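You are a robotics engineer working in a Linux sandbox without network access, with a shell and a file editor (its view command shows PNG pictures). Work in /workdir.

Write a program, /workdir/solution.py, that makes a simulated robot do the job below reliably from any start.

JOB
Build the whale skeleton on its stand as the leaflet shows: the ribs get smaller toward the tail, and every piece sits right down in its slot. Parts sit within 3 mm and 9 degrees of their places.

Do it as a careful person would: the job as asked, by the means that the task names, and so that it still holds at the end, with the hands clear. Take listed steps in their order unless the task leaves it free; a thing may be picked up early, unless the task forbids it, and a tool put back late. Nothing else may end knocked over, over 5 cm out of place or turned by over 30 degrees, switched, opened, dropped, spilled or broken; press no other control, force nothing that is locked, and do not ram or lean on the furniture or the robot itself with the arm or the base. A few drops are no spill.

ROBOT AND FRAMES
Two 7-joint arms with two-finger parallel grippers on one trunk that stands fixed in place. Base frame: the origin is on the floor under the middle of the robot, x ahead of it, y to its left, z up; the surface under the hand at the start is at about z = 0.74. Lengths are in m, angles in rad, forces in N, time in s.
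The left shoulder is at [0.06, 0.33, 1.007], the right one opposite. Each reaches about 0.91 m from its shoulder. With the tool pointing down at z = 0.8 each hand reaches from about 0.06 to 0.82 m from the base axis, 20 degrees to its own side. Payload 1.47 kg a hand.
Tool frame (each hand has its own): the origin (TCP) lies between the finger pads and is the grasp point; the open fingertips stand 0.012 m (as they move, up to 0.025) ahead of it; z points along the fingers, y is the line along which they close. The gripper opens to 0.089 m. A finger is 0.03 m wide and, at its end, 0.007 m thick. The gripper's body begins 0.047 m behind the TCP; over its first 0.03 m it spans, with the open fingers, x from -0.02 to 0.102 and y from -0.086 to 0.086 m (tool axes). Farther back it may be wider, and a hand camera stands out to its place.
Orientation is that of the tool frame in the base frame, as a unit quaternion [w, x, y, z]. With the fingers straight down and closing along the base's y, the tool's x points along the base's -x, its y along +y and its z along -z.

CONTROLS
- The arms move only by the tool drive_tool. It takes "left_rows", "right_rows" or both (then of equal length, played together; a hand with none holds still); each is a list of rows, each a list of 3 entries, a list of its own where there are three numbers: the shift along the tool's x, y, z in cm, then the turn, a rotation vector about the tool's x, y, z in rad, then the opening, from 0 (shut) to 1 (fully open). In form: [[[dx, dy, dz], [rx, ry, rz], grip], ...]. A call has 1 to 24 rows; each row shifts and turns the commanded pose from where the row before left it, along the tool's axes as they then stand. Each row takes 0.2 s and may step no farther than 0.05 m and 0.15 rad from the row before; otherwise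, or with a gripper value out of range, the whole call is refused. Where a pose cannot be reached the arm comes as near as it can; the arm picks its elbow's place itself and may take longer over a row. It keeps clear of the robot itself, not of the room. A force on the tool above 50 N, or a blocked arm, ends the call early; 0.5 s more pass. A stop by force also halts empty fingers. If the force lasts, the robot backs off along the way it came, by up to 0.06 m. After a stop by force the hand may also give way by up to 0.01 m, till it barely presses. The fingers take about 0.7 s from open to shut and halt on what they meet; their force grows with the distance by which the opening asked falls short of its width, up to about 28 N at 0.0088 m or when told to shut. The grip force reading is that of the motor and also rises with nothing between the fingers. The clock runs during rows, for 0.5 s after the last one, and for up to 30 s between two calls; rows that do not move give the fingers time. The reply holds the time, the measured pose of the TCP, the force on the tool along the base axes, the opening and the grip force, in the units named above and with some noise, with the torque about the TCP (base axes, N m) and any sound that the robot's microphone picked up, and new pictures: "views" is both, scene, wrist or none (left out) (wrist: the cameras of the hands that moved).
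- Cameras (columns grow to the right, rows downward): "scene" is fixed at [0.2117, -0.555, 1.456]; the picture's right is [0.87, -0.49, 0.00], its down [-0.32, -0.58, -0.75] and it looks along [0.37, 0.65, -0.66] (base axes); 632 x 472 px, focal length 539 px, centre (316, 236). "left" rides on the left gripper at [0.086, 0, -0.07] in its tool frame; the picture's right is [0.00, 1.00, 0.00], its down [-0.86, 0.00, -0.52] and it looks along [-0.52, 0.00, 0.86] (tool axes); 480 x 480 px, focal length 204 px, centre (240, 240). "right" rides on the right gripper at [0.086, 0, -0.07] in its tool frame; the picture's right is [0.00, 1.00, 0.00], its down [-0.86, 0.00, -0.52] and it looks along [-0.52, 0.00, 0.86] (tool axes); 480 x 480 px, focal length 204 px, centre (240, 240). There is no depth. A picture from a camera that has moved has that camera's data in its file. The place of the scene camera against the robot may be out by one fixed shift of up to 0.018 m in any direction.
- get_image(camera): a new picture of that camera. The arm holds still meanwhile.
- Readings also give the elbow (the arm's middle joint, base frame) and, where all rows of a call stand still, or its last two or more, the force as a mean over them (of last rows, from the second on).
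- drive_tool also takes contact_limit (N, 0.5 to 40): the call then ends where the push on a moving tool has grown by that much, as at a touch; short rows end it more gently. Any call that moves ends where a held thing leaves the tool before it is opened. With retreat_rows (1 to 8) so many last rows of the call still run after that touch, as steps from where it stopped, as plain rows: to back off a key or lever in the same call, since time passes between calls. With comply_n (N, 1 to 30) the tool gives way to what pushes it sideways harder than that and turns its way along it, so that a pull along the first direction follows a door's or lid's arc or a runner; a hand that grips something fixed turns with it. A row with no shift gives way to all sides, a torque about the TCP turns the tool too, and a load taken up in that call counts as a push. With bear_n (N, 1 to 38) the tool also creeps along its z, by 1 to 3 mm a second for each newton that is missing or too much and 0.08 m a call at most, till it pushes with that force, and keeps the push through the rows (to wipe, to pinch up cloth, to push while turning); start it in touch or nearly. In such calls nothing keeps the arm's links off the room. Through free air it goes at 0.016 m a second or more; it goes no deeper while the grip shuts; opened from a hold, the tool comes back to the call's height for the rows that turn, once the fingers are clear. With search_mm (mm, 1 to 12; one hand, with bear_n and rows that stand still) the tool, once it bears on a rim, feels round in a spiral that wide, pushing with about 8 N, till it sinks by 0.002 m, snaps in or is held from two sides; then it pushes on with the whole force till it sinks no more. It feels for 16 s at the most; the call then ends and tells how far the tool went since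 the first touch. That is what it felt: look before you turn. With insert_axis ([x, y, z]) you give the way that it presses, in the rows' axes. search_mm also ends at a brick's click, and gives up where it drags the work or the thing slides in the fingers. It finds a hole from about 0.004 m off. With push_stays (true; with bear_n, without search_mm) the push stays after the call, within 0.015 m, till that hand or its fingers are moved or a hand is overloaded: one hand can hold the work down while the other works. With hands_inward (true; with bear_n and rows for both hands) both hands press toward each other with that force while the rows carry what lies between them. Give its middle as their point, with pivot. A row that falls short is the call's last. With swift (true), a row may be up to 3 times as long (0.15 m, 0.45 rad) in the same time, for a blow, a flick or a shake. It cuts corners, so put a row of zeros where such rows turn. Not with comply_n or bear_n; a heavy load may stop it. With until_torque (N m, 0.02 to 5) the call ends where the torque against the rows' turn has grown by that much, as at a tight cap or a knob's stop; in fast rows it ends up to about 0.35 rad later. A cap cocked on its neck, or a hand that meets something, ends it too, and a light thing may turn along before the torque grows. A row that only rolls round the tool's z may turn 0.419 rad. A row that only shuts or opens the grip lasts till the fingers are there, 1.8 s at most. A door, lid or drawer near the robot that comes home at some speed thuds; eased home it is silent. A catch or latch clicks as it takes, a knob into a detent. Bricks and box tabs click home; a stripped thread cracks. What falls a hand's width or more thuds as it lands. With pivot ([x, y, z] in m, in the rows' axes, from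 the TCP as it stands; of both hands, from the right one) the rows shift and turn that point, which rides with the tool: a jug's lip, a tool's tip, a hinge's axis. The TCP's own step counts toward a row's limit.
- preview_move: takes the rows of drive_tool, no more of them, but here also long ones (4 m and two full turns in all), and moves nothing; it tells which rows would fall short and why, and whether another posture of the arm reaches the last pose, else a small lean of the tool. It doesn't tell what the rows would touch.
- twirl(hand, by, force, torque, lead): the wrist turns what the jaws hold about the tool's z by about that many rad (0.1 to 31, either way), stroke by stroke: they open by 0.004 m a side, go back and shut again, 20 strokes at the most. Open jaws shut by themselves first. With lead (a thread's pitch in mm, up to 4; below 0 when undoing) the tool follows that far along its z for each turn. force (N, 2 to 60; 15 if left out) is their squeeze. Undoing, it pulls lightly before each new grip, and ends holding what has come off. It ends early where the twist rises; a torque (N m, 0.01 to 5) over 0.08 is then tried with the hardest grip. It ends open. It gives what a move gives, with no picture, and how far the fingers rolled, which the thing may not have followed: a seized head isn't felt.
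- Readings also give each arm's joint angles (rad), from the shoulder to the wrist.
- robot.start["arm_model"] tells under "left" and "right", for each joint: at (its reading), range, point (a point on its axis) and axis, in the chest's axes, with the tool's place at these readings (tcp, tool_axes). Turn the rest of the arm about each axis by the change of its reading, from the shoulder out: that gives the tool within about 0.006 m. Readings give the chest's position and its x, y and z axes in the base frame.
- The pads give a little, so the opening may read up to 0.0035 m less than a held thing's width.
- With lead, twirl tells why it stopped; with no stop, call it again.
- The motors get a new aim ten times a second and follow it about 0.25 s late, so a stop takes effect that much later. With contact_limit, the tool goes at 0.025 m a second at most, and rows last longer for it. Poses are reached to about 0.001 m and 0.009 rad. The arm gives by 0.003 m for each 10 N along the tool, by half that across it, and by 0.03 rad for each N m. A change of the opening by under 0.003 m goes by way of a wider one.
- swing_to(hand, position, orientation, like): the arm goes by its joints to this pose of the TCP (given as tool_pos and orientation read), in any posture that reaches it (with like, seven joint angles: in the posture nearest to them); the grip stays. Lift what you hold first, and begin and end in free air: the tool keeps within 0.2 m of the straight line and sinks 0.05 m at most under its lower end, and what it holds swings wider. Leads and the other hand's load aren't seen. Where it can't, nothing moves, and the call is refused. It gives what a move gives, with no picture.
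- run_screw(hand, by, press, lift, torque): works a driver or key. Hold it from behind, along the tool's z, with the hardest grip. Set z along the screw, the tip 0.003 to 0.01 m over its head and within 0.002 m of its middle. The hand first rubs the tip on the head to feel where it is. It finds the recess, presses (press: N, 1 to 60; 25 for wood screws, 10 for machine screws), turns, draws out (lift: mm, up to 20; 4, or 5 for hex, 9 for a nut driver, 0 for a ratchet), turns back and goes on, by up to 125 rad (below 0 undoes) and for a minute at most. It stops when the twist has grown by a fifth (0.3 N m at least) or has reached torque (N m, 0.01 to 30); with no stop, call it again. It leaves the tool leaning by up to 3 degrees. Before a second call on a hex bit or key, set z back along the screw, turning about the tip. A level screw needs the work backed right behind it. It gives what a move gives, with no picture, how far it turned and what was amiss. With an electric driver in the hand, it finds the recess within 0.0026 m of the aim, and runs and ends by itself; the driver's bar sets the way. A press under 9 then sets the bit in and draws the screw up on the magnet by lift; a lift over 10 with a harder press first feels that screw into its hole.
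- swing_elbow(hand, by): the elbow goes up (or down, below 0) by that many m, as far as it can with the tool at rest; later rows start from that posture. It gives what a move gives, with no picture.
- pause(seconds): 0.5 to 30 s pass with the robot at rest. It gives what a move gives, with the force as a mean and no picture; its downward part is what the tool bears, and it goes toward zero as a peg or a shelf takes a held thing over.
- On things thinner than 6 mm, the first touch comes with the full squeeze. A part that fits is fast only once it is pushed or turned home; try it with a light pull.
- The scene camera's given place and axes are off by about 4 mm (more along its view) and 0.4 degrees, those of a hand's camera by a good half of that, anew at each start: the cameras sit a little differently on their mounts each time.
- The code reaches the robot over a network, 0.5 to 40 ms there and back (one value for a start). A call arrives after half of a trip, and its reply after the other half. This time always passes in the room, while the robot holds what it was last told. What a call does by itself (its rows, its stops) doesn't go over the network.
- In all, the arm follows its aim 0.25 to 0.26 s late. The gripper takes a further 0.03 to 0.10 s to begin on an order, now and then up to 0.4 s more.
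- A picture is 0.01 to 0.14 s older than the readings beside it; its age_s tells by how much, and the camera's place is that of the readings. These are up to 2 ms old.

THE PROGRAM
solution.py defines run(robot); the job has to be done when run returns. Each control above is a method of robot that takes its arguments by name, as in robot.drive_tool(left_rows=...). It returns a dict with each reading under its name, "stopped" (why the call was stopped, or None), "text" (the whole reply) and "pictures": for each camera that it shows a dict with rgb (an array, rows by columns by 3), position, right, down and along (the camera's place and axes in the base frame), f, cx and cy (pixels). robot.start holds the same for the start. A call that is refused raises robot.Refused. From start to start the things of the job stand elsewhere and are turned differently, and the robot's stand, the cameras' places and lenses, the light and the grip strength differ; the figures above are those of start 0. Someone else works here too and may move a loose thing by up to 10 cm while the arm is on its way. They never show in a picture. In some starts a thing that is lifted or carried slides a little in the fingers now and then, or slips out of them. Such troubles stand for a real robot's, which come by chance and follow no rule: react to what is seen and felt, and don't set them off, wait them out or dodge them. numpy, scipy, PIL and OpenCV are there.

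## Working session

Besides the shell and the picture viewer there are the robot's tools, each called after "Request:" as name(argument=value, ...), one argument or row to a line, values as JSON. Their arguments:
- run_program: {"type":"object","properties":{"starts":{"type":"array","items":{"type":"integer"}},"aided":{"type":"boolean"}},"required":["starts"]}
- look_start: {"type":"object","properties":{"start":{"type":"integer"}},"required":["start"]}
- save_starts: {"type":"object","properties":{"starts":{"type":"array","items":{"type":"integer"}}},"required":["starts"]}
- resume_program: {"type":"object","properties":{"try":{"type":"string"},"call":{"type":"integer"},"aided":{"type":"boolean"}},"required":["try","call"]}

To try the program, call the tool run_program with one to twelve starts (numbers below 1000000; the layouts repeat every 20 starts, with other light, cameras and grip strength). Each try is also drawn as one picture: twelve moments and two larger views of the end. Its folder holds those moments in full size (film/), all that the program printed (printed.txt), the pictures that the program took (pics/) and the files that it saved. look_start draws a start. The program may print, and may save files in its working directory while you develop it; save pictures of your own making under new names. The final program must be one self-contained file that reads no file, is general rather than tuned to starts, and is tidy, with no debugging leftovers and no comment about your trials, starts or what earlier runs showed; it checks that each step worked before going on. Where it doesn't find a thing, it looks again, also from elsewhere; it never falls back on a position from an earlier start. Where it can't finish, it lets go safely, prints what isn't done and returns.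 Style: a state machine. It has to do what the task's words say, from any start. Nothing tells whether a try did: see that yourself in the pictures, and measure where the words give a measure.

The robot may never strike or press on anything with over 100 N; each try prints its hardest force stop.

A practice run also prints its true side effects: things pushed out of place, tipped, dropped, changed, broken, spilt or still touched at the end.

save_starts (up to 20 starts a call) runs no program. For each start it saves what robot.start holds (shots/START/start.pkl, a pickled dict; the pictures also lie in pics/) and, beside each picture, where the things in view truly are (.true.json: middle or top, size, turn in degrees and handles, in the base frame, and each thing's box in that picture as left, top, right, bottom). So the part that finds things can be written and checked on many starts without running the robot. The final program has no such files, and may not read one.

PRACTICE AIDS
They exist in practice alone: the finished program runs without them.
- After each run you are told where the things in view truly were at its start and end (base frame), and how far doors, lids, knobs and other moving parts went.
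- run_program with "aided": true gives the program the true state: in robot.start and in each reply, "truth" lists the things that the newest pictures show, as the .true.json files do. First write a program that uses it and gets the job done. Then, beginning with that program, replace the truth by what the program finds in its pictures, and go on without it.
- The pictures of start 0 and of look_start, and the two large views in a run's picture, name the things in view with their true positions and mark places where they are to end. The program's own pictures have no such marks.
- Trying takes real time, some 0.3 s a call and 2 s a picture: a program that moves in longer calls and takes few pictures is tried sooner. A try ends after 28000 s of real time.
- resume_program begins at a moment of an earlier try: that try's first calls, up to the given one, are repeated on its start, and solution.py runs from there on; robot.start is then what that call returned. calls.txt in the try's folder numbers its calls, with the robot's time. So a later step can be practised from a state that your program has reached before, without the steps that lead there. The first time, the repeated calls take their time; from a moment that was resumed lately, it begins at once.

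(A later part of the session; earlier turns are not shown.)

View /workdir/tmp/sc6.png

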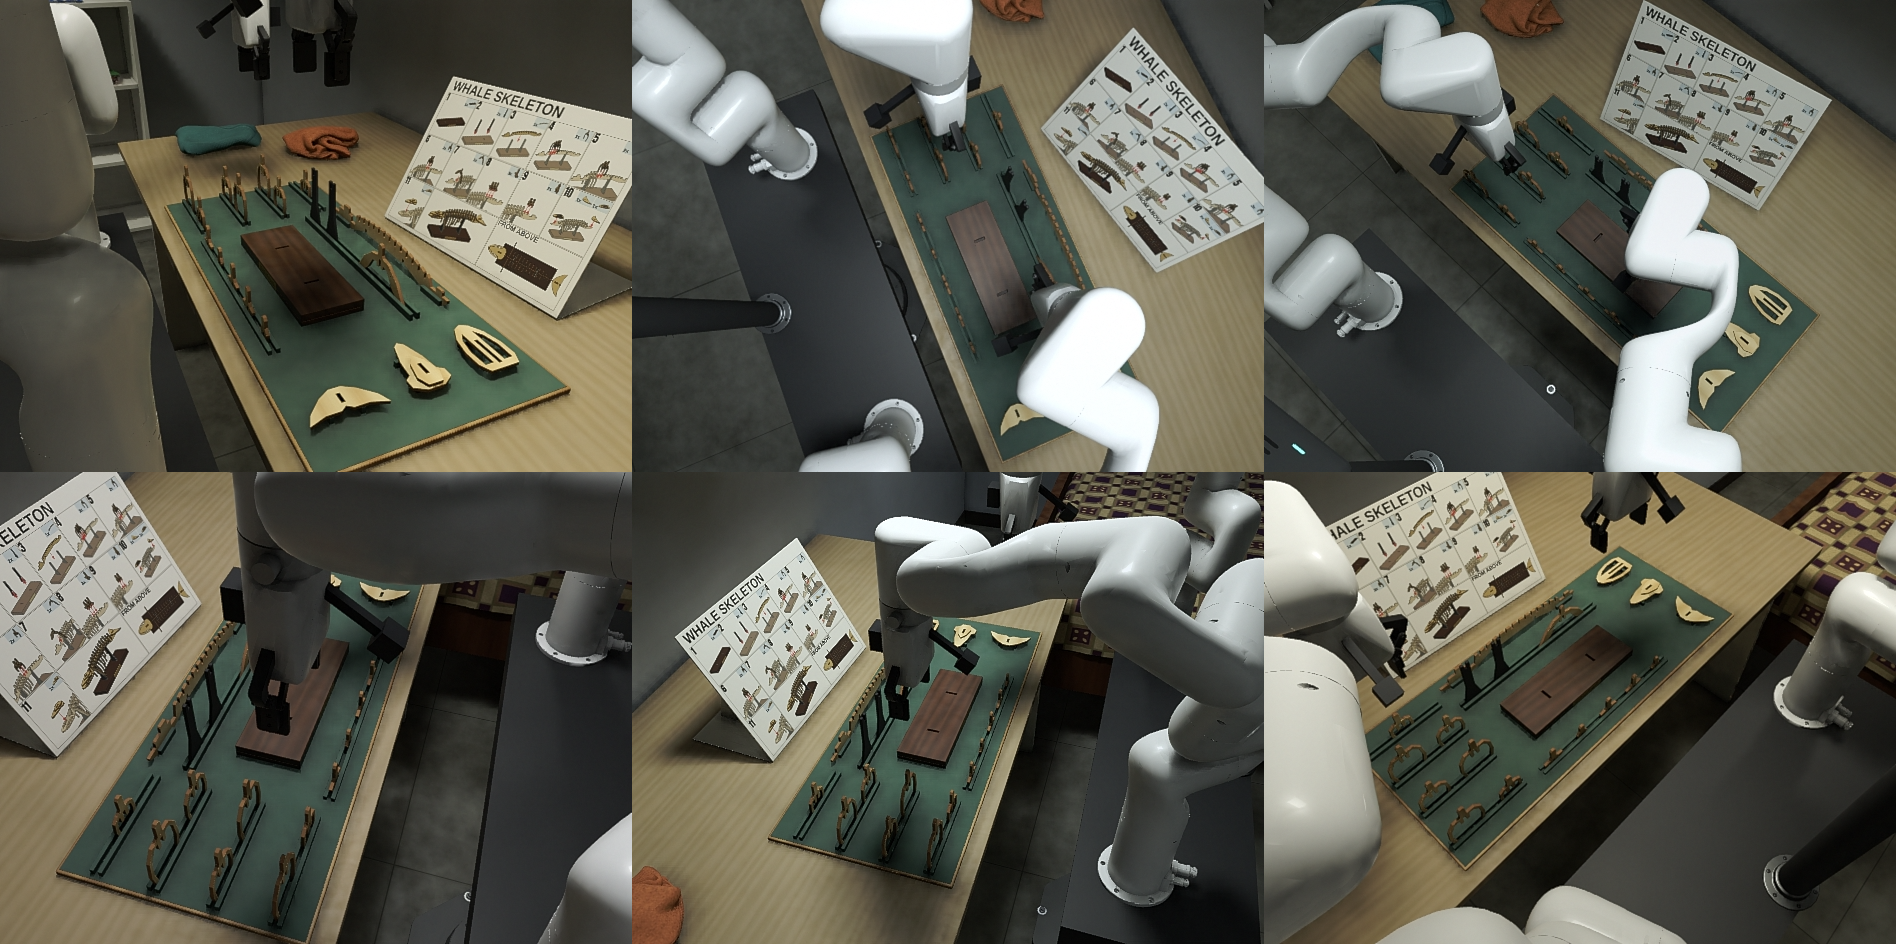

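View /workdir/tmp/sc12.png

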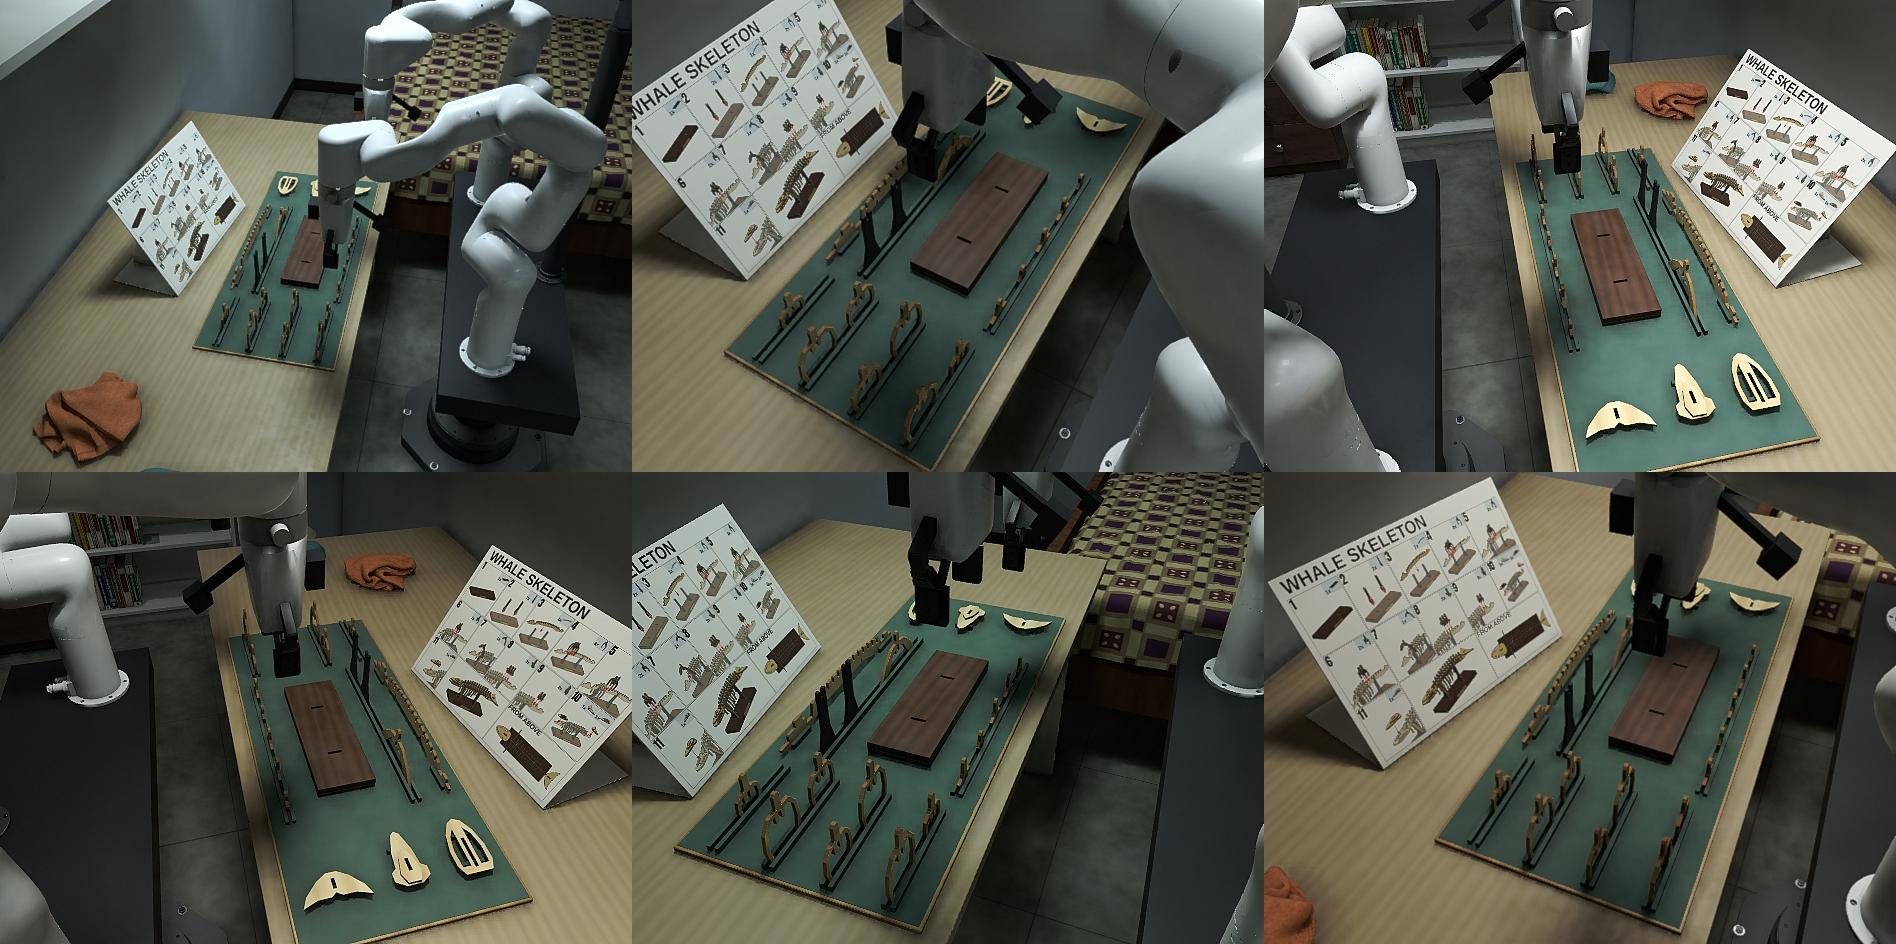

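```bash
cd /workdir; cat > tmp/u.py <<'E'
import json,pickle,numpy as np,cv2
from PIL import Image
def ray(p,u,v):
    d=np.array(p['along'])+np.array(p['right'])*(u-p['cx'])/p['f']+np.array(p['down'])*(v-p['cy'])/p['f']
    return d
def onz(p,u,v,z):
    d=ray(p,u,v);o=np.array(p['position']);return o+d*(z-o[2])/d[2]
def proj(p,X):
    d=np.asarray(X)-np.array(p['position']);w=d@np.array(p['along'])
    return np.stack([p['cx']+p['f']*(d@np.array(p['right']))/w,p['cy']+p['f']*(d@np.array(p['down']))/w],-1)
def tri(obs):
    A=np.zeros((3,3));b=np.zeros(3)
    for p,u,v in obs:
        d=ray(p,u,v);d/=np.linalg.norm(d);M=np.eye(3)-np.outer(d,d);A+=M;b+=M@np.array(p['position'])
    return np.linalg.solve(A,b)
def start(i): return pickle.load(open(f'/workdir/shots/{i}/start.pkl','rb'))
def load(path):
    p=json.load(open(path.replace('.png','.json')));p['rgb']=np.array(Image.open(path).convert('RGB'));return p
def ortho(p,o,ex,ey,w,h,res):
    gx,gy=np.meshgrid(np.arange(w)*res,np.arange(h)*res)
    X=np.asarray(o)+gx[...,None]*np.asarray(ex)+gy[...,None]*np.asarray(ey)
    uv=proj(p,X).astype(np.float32)
    return cv2.remap(p['rgb'],uv[...,0]-0.5,uv[...,1]-0.5,cv2.INTER_CUBIC)
E
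cd tmp; python3 - <<'E'
from u import *
s=start(0);p=s['pictures']['scene']
a=onz(p,311,153,0.742);b=onz(p,415,252,0.742);print(a,b,np.linalg.norm(a-b))
# top right: same y as b
for (u,v),y in (((503,110),b[1]),((365,28),a[1])):
    d=ray(p,u,v);o=p['position'];print(o+d*(y-o[1])/d[1])
for uv in [(297,470),(490,369),(140,170),(283,134)]: print(onz(p,*uv,0.749))
for uv in [(213,213),(257,200),(326,288),(277,310)]: print(onz(p,*uv,0.765))
for uv in [(313,396),(378,362),(428,335)]: print(onz(p,*uv,0.76))
Image.fromarray(cv2.resize(p['rgb'][20:260,300:520],None,fx=4,fy=4,interpolation=cv2.INTER_CUBIC)).save('a.png')
E
```

```text
[0.74527673 0.41995569 0.742     ] [0.75138145 0.0150233  0.742     ] 0.4049784048151515
[0.8982047  0.0150233  1.00704435]
[0.88130266 0.41995569 1.01838381]
[ 0.35173212 -0.25411232  0.749     ]
[ 0.6860514  -0.26025231  0.749     ]
[0.36294141 0.54022923 0.749     ]
[0.72086481 0.52149637 0.749     ]
[0.44656104 0.29087722 0.765     ]
[0.5425962  0.28645766 0.765     ]
[ 0.54270568 -0.0011539   0.765     ]
[ 0.44598664 -0.00437754  0.765     ]
[ 0.42092928 -0.17346122  0.76      ]
[ 0.53707461 -0.17072818  0.76      ]
[ 0.63680457 -0.16705     0.76      ]
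```

View /workdir/tmp/a.png

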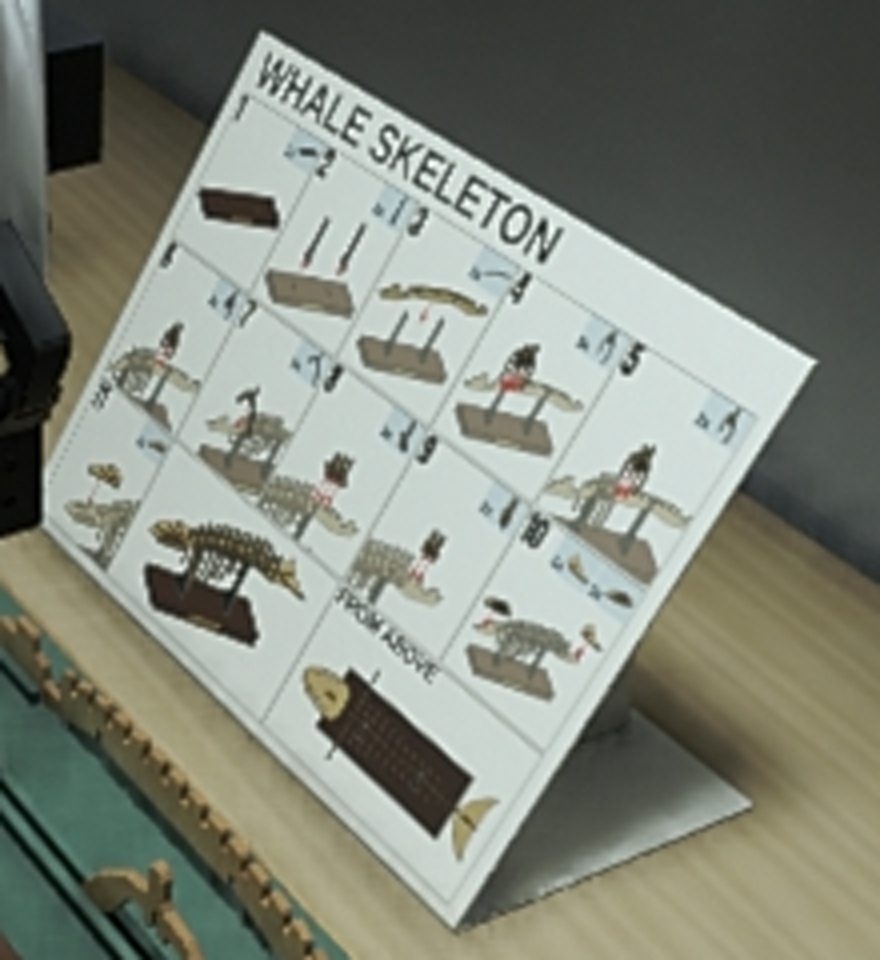

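```bash
cd /workdir; mkdir -p dev; cat > dev/lib0.py <<'E'
import numpy as np, pickle
from scipy.spatial.transform import Rotation as Rot
def pose(r,h):
    w,x,y,z=r[h+'_orientation']
    return np.array(r[h+'_tool_pos'],float),Rot.from_quat([x,y,z,w]).as_matrix()
DOWN=np.array([[-1,0,0],[0,1,0],[0,0,-1.]])
def ori(yaw=0,pitch=0,roll=0):
    return Rot.from_euler('z',yaw,degrees=True).as_matrix()@Rot.from_euler('y',-pitch,degrees=True).as_matrix()@Rot.from_euler('x',roll,degrees=True).as_matrix()@DOWN
class Bot:
    def __init__(s,robot):
        s.robot=robot;s.r=robot.start;s.grip={'left':1.,'right':1.};s.n=0
    def rows(s,h,p1,R1,step=0.045,n=None):
        p,R=pose(s.r,h)
        rv=Rot.from_matrix(R.T@R1).as_rotvec()
        n=n or max(1,int(np.ceil(max(np.linalg.norm(p1-p)/step,np.linalg.norm(rv)/0.14))))
        rows=[]
        for i in range(n):
            Ri=R@Rot.from_rotvec(rv*i/n).as_matrix()
            rows.append([(Ri.T@(p1-p)/n*100).tolist(),(rv/n).tolist(),s.grip[h]])
        return rows
    def go(s,h,p1,R1,step=0.045,n=None,**kw):
        rows=s.rows(h,np.array(p1,float),R1,step,n)
        for i in range(0,len(rows),24):
            s.r=s.robot.drive_tool(**{h+'_rows':rows[i:i+24]},**kw)
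            if s.r['stopped']: print('STOP',s.r['stopped']);break
        p,R=pose(s.r,h)
        print(h,'t',s.r['t'],'err mm',np.round((p-p1)*1000,2),'deg',np.round(np.degrees(Rot.from_matrix(R@R1.T).as_rotvec()),2),'F',s.r[h+'_force'],'q',s.r[h+'_joint angles'])
        return s.r
    def snap(s,cam,name=None):
        r=s.robot.get_image(camera=cam)
        s.n+=1
        pickle.dump(dict(r=r,last=s.r),open(f'{name or "snap"}_{s.n:03d}.pkl','wb'))
        return r
E
cat dev/lib0.py - > solution.py <<'E'
def run(robot):
    b=Bot(robot)
    print({k:v for k,v in robot.start.items() if k=='truth'})
    b.go('right',[0.35,-0.35,1.05],ori())
    R=ori(0,25)
    n=np.array([-0.89,0,0.454]);up=np.array([0.454,0,0.89])
    b.go('left',[0.6,0.32,1.0],R)
    first=True
    for s,ys in ((0.135,(0.31,0.21,0.11,0.02)),(0.21,(0.02,0.11,0.21,0.31)),(0.29,(0.31,0.21,0.11,0.02))):
        for y in ys:
            b.go('left',np.array([0.65,y,0.742])+s*up+0.04*n,R)
            r=b.snap('left','leaf')
            if first: print(r.keys(),r['text']);print(b.r['text']);first=False
E
```

```text
(no output)
```

Request:
run_program(
  starts=[6],
  aided=true,
)

```text
start 6: the program ran to its end; ended at 23 s after 26 calls; force stops 0; side effects: none; picture: runs/003_start6/film.png
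truly, at the start (base frame, m): stand leg middle [0.49, 0.22, 0.807], turned -90.0 degrees; stand leg middle [0.49, 0.145, 0.807], turned -90.0 degrees; whale spine middle [0.55, 0.065, 0.771], turned -90.0 degrees; flipper piece middle [0.49, -0.03, 0.787], turned -90.0 degrees; large rib middle [0.29, 0.4, 0.797], turned -90.0 degrees; large rib middle [0.37, 0.31, 0.797], turned -90.0 degrees; large rib middle [0.45, 0.4, 0.797], turned -90.0 degrees; medium rib middle [0.37, 0.405, 0.789], turned -90.0 degrees; medium rib middle [0.45, 0.305, 0.789], turned -90.0 degrees; small rib middle [0.29, 0.305, 0.781], turned -90.0 degrees; small rib middle [0.53, 0.36, 0.781], turned -90.0 degrees; wide tail bone middle [0.28, 0.21, 0.772], turned -90.0 degrees; wide tail bone middle [0.28, 0.06, 0.772], turned -90.0 degrees; wide tail bone middle [0.28, -0.015, 0.772], turned -90.0 degrees; narrow tail bone middle [0.28, 0.135, 0.768], turned -90.0 degrees; narrow tail bone middle [0.28, -0.085, 0.768], turned -90.0 degrees
truly, at the end (base frame, m): stand leg middle [0.49, 0.22, 0.807], turned -90.0 degrees; stand leg middle [0.49, 0.145, 0.807], turned -90.0 degrees; whale spine middle [0.55, 0.065, 0.771], turned -90.0 degrees; flipper piece middle [0.49, -0.03, 0.787], turned -90.0 degrees; large rib middle [0.29, 0.4, 0.797], turned -90.0 degrees; large rib middle [0.37, 0.31, 0.797], turned -90.0 degrees; large rib middle [0.45, 0.4, 0.797], turned -90.0 degrees; medium rib middle [0.37, 0.405, 0.789], turned -90.0 degrees; medium rib middle [0.45, 0.305, 0.789], turned -90.0 degrees; small rib middle [0.29, 0.305, 0.781], turned -90.0 degrees; small rib middle [0.53, 0.36, 0.781], turned -90.0 degrees; wide tail bone middle [0.28, 0.21, 0.772], turned -90.0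 degrees; wide tail bone middle [0.28, 0.06, 0.772], turned -90.0 degrees; wide tail bone middle [0.28, -0.015, 0.772], turned -90.0 degrees; narrow tail bone middle [0.28, 0.135, 0.768], turned -90.0 degrees; narrow tail bone middle [0.28, -0.085, 0.768], turned -90.0 degrees
, 0.597, 3.072]
left t 6.5 err mm [-0.89  1.5   1.49] deg [-0.17 -0.07 -0.27] F [-0.5, 0.6, 0.4] q [-2.335, -0.494, 2.332, 1.983, 0.735, 0.45, 2.662]
dict_keys(['stopped', 'text', 'taken', 'truth', 'pictures']) taken
t: 6.5
left_tool_pos: [0.6748, 0.3115, 0.8818]
left_orientation: [0.217, 0.002, 0.976, -0.002]
left_force: [-0.5, 0.6, 0.4]
left_wrist_torque: [-0.01, -0.01, -0.03]
left_gripper_width: 0.0888
left_gripper_force: 0.2
left_joint angles: [-2.335, -0.494, 2.332, 1.983, 0.735, 0.45, 2.662]
left_elbow: [0.2055, 0.2347, 1.2468]
right_tool_pos: [0.35, -0.3509, 1.05]
right_orientation: [0.0, 0.0, 1.0, 0.0]
right_force: [-0.7, 0.0, -0.2]
right_wrist_torque: [0.01, 0.03, 0.01]
right_gripper_width: 0.0886
right_gripper_force: 0.1
right_joint angles: [0.482, -0.719, -0.391, 2.363, -0.255, 1.461, -2.932]
right_elbow: [-0.0713, -0.4193, 1.2595]
left joints allow a turn about the tool's z of: [6.109, -0.524]
chest position: [-0.0001, 0.0, 1.0072]
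chest axes: [[1.0, 0.0, 0.0], [0.0, 1.0, 0.0], [0.0, 0.0, 1.0]]
left t 8.5 err mm [ 0.21  0.8  -0.61] deg [ 0.09 -0.29  0.14] F [-0.8, 0.2, 0.2] q [-2.103, -0.588, 2.25, 1.93, 0.719, 0.469, 2.885]
left t 9.8 err mm [-0.29 -1.4  -0.21] deg [-0.11  0.18 -0.02] F [-0.2, -0.4, 0.0] q [-1.871, -0.824, 2.065, 1.763, 0.894, 0.651, 2.993]
left t 10.8 err mm [3.41 0.9  1.79] deg [0.29 0.04 0.3 ] F [-0.2, 0.7, 0.6] q [-1.744, -1.239, 1.735, 1.515, 1.251, 1.0, 3.072]
left t 12.6 err mm [-6.84 -2.5  -4.76] deg [ 0.01  0.04 -0.58] F [0.1, 0.2, -0.3] q [-1.878, -1.499, 1.307, 1.323, 1.599, 1.41, 3.063]
left t 14.5 err mm [0.86 2.2  0.04] deg [-0.41  0.04  0.26] F [0.4, 0.5, 0.6] q [-1.902, -1.484, 1.314, 1.508, 1.623, 1.414, 2.864]
left t 15.7 err mm [ 0.56 -1.6  -0.46] deg [ 0.19 -0.18 -0.31] F [0.0, -0.4, 0.1] q [-1.96, -1.454, 1.33, 1.649, 1.641, 1.412, 2.644]
left t 17.0 err mm [ 1.36  2.9  -0.16] deg [-0.14  0.04  0.09] F [0.6, 0.4, -0.4] q [-2.103, -1.407, 1.351, 1.702, 1.656, 1.428, 2.452]
left t 18.0 err mm [-0.46 -1.8   2.54] deg [0.06 0.29 0.25] F [-0.7, -0.1, -0.6] q [-2.262, -1.307, 1.292, 1.408, 1.581, 1.518, 2.574]
left t 19.2 err mm [ 2.24 -0.1  -1.76] deg [ 0.22 -0.07  0.05] F [0.3, 0.1, -0.3] q [-2.152, -1.351, 1.272, 1.342, 1.581, 1.503, 2.749]
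left t 21.1 err mm [-1.66  0.4  -0.56] deg [ 0.16 -0.07 -0.2 ] F [-0.4, -0.5, -0.2] q [-2.096, -1.367, 1.258, 1.196, 1.569, 1.504, 2.951]
left t 22.8 err mm [-0.96 46.6  -0.06] deg [ 0.05 -0.07 -0.22] F [0.6, 0.2, -0.6] q [-2.11, -1.358, 1.269, 1.068, 1.555, 1.501, 3.065]
```

```bash
cd /workdir; ls runs/003_start6 runs/003_start6/*/; cat runs/003_start6/calls.txt | head -30; head -c 5000 runs/003_start6/printed.txt
```

```text
runs/003_start6:
calls.txt
film
film.png
leaf_001.pkl
leaf_002.pkl
leaf_003.pkl
leaf_004.pkl
leaf_005.pkl
leaf_006.pkl
leaf_007.pkl
leaf_008.pkl
leaf_009.pkl
leaf_010.pkl
leaf_011.pkl
leaf_012.pkl
pics
printed.txt
solution.py

runs/003_start6/film/:
00_0s.png
01_0s.png
02_7s.png
03_7s.png
04_7s.png
05_13s.png
06_13s.png
07_18s.png
08_18s.png
09_18s.png
10_23s.png
11_23s.png

runs/003_start6/pics/:
000_left.json
000_left.png
000_right.json
000_right.png
000_scene.json
000_scene.png
005_left.json
005_left.png
007_left.json
007_left.png
009_left.json
009_left.png
011_left.json
011_left.png
014_left.json
014_left.png
016_left.json
016_left.png
018_left.json
018_left.png
020_left.json
020_left.png
023_left.json
023_left.png
025_left.json
025_left.png
027_left.json
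027_left.png
029_left.json
029_left.png
1 2.9 s drive_tool
2 4.7 s drive_tool
3 6.5 s drive_tool
4 6.6 s get_image
5 8.5 s drive_tool
6 8.5 s get_image
7 9.8 s drive_tool
8 9.9 s get_image
9 10.8 s drive_tool
10 10.9 s get_image
11 12.6 s drive_tool
12 12.6 s get_image
13 14.5 s drive_tool
14 14.5 s get_image
15 15.7 s drive_tool
16 15.7 s get_image
17 17.0 s drive_tool
18 17.0 s get_image
19 18.0 s drive_tool
20 18.0 s get_image
21 19.2 s drive_tool
22 19.2 s get_image
23 21.1 s drive_tool
24 21.1 s get_image
25 22.8 s drive_tool
26 22.9 s get_image
{'truth': [{'name': 'stand leg', 'centre': [0.49, 0.22, 0.807], 'size': [0.04, 0.005, 0.115], 'yaw': -90.0, 'tilt': 0, 'foot_top_z': [0.749, 0.864]}, {'name': 'stand leg', 'centre': [0.49, 0.145, 0.807], 'size': [0.04, 0.005, 0.115], 'yaw': -90.0, 'tilt': 0, 'foot_top_z': [0.749, 0.864]}, {'name': 'whale spine', 'centre': [0.55, 0.065, 0.771], 'size': [0.38, 0.005, 0.045], 'yaw': -90.0, 'tilt': 0, 'foot_top_z': [0.749, 0.794]}, {'name': 'flipper piece', 'centre': [0.49, -0.03, 0.787], 'size': [0.148, 0.005, 0.076], 'yaw': -90.0, 'tilt': 0, 'foot_top_z': [0.749, 0.825]}, {'name': 'large rib', 'centre': [0.29, 0.4, 0.797], 'size': [0.074, 0.005, 0.096], 'yaw': -90.0, 'tilt': 0, 'foot_top_z': [0.749, 0.845]}, {'name': 'large rib', 'centre': [0.37, 0.31, 0.797], 'size': [0.074, 0.005, 0.096], 'yaw': -90.0, 'tilt': 0, 'foot_top_z': [0.749, 0.845]}, {'name': 'large rib', 'centre': [0.45, 0.4, 0.797], 'size': [0.074, 0.005, 0.096], 'yaw': -90.0, 'tilt': 0, 'foot_top_z': [0.749, 0.845]}, {'name': 'medium rib', 'centre': [0.37, 0.405, 0.789], 'size': [0.062, 0.005, 0.08], 'yaw': -90.0, 'tilt': 0, 'foot_top_z': [0.749, 0.829]}, {'name': 'medium rib', 'centre': [0.45, 0.305, 0.789], 'size': [0.062, 0.005, 0.08], 'yaw': -90.0, 'tilt': 0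, 'foot_top_z': [0.749, 0.829]}, {'name': 'small rib', 'centre': [0.29, 0.305, 0.781], 'size': [0.05, 0.005, 0.064], 'yaw': -90.0, 'tilt': 0, 'foot_top_z': [0.749, 0.813]}, {'name': 'small rib', 'centre': [0.53, 0.36, 0.781], 'size': [0.05, 0.005, 0.064], 'yaw': -90.0, 'tilt': 0, 'foot_top_z': [0.749, 0.813]}, {'name': 'wide tail bone', 'centre': [0.28, 0.21, 0.772], 'size': [0.044, 0.005, 0.046], 'yaw': -90.0, 'tilt': 0, 'foot_top_z': [0.749, 0.795]}, {'name': 'wide tail bone', 'centre': [0.28, 0.06, 0.772], 'size': [0.044, 0.005, 0.046], 'yaw': -90.0, 'tilt': 0, 'foot_top_z': [0.749, 0.795]}, {'name': 'wide tail bone', 'centre': [0.28, -0.015, 0.772], 'size': [0.044, 0.005, 0.046], 'yaw': -90.0, 'tilt': 0, 'foot_top_z': [0.749, 0.795]}, {'name': 'narrow tail bone', 'centre': [0.28, 0.135, 0.768], 'size': [0.024, 0.005, 0.038], 'yaw': -90.0, 'tilt': 0, 'foot_top_z': [0.749, 0.787]}, {'name': 'narrow tail bone', 'centre': [0.28, -0.085, 0.768], 'size': [0.024, 0.005, 0.038], 'yaw': -90.0, 'tilt': 0, 'foot_top_z': [0.749, 0.787]}]}
right t 2.9 err mm [-0.1 -0.9 -0.1] deg [0.   0.   0.11] F [-0.5, -0.2, -0.3] q [0.482, -0.719, -0.389, 2.363, -0.255, 1.461, -2.932]
left t 4.7 err mm [ 1.3 -2.3 -1.2] deg [0.11 0.18 0.02] F [0.1, 0.3, 0.2] q [-0.997, -0.105, 1.004, 2.171, 0.134, 0.597, 3.072]
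left t 6.5 err mm [-0.89  1.5   1.49] deg [-0.17 -0.07 -0.27] F [-0.5, 0.6, 0.4] q [-2.335, -0.494, 2.332, 1.983, 0.735, 0.45, 2.662]
dict_keys(['stopped', 'text', 'taken', 'truth', 'pictures']) taken
t: 6.5
left_tool_pos: [0.6748, 0.3115, 0.8818]
left_orientation: [0.217, 0.002, 0.976, -0.002]
left_force: [-0.5, 0.6, 0.4]
left_wrist_torque: [-0.01, -0.01, -0.03]
left_gripper_width: 0.0888
left_gripper_force: 0.2
left_joint angles: [-2.335, -0.494, 2.332, 1.983, 0.735, 0.45, 2.662]
left_elbow: [0.2055, 0.2347, 1.2468]
right_tool_pos: [0.35, -0.3509, 1.05]
right_orientation: [0.0, 0.0, 1.0, 0.0]
right_force: [-0.7, 0.0, -0.2]
right_wrist_torque: [0.01, 0.03, 0.01]
right_gripper_width: 0.0886
right_gripper_force: 0.1
right_joint angles: [0.482, -0.719, -0.391, 2.363, -0.255, 1.461, -2.932]
right_elbow: [-0.0713, -0.4193, 1.2595]
left joints allow a turn about the tool's z of: [6.109, -0.524]
chest position: [-0.0001, 0.0, 1.0072]
chest axes: [[1.0, 0.0, 0.0], [0.0, 1.0, 0.0], [0.0, 0.0, 1.0]]
left t 8.5 err mm [ 0.21  0.8  -0.61] deg [ 0.09 -0.29  0.14] F [-0.8, 0.2, 0.2] q [-2.103, -0.588, 2.25, 1.93, 0.719, 0.469, 2.885]
left t 9.8 err mm [-0.29 -1.4  -0.21] deg [-0.11  0.18 -0.02] F [-0.2, -0.4, 0.0] q [-1.871, -0.824, 2.065, 1.763, 0.894, 0.651, 2.993]
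left t 10.8 err mm [3.41 0.9  1.79] deg [0.29 0.04 0.3 ] F [-0.2, 0.7, 0.6] q [-1.744, -1.239, 1.735, 1.515, 1.251, 1.0, 3.072]
left t 12.6 err mm [-6.84 -2.5  -4.76] deg [ 0.01  0.04 -0.58] F [0.1, 0.2, -0.3] q [-1.878, -1.499, 1.307, 1.323, 1.599, 1.41, 3.063]
left t 14.5 err mm [0.86 2.2  0.04] deg [-0.41  0.04  0.26] F [0.4, 0.5, 0.6] q [-1.902, -1.484, 1.314, 1.508, 1.623, 1.414, 2.864]
left t 15.7 err mm [ 0.56 -1.6  -0.46] deg [ 0.19 -0.18 -0.31] F [0.0, -0.4, 0.1] q [-1.96, -1.454, 1.33, 1.649, 1.641, 1.412, 2.644]
left t 17.0 err mm [ 1.36  2.9  -0.16] deg [-0.14  0.04  0.09] F [0.6, 0.4, -0.4] q [-2.103, -1.407, 1.351, 1.702, 1.656, 1.428, 2.452]
left t 18.0 err mm [-0.46 -1.8   2.54] deg [0.06 0.29 0.25] F [-0.7, -0.1, -0.6] q [-2.262, -1.307, 1.292, 1.408, 1.581, 1.518, 2.574]
left t 19.2 err mm [ 2.24 -0.1  -1.76] deg [ 0.22 -0.07  0.05] F [0.3, 0.1, -0.3] q [-2.152, -1.351, 1.272, 1.342, 1.581, 1.503, 2.749]
left t 21.1 err mm [-1.66  0.4  -0.56] deg [ 0.16 -0.07 -0.2 ] F [-0.4, -0.5, -0.2] q [-2.096, -1.367, 1.258, 1.196, 1.569, 1.504, 2.951]
left t 22.8 err mm [-0.96 46.6  -0.06] deg [ 0.05 -0.07 -0.22] F [0.6, 0.2, -0.6] q [-2.11, -1.358
```

```bash
cd /workdir/tmp; python3 - <<'E'
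from u import *
import glob
P=[pickle.load(open(f,'rb'))['r']['pictures']['left'] for f in sorted(glob.glob('../runs/003_start6/leaf*.pkl'))]
up=np.array([0.454,0,0.89])
ims=[]
for p in P[:4]:
    yc=p['position'][1]
    ims.append(ortho(p,np.array([0.65,yc+0.11,0.742])+0.19*up,[0,-1,0],-up,880,800,0.00025))
Image.fromarray(np.vstack([np.hstack(ims[:2]),np.hstack(ims[2:])])).save('a.png')
ims=[]
for p in [P[7],P[6],P[5],P[4]]:
    yc=p['position'][1]
    ims.append(ortho(p,np.array([0.65,yc+0.11,0.742])+0.27*up,[0,-1,0],-up,880,800,0.00025))
Image.fromarray(np.vstack([np.hstack(ims[:2]),np.hstack(ims[2:])])).save('b.png')
E
```

```text
(no output)
```

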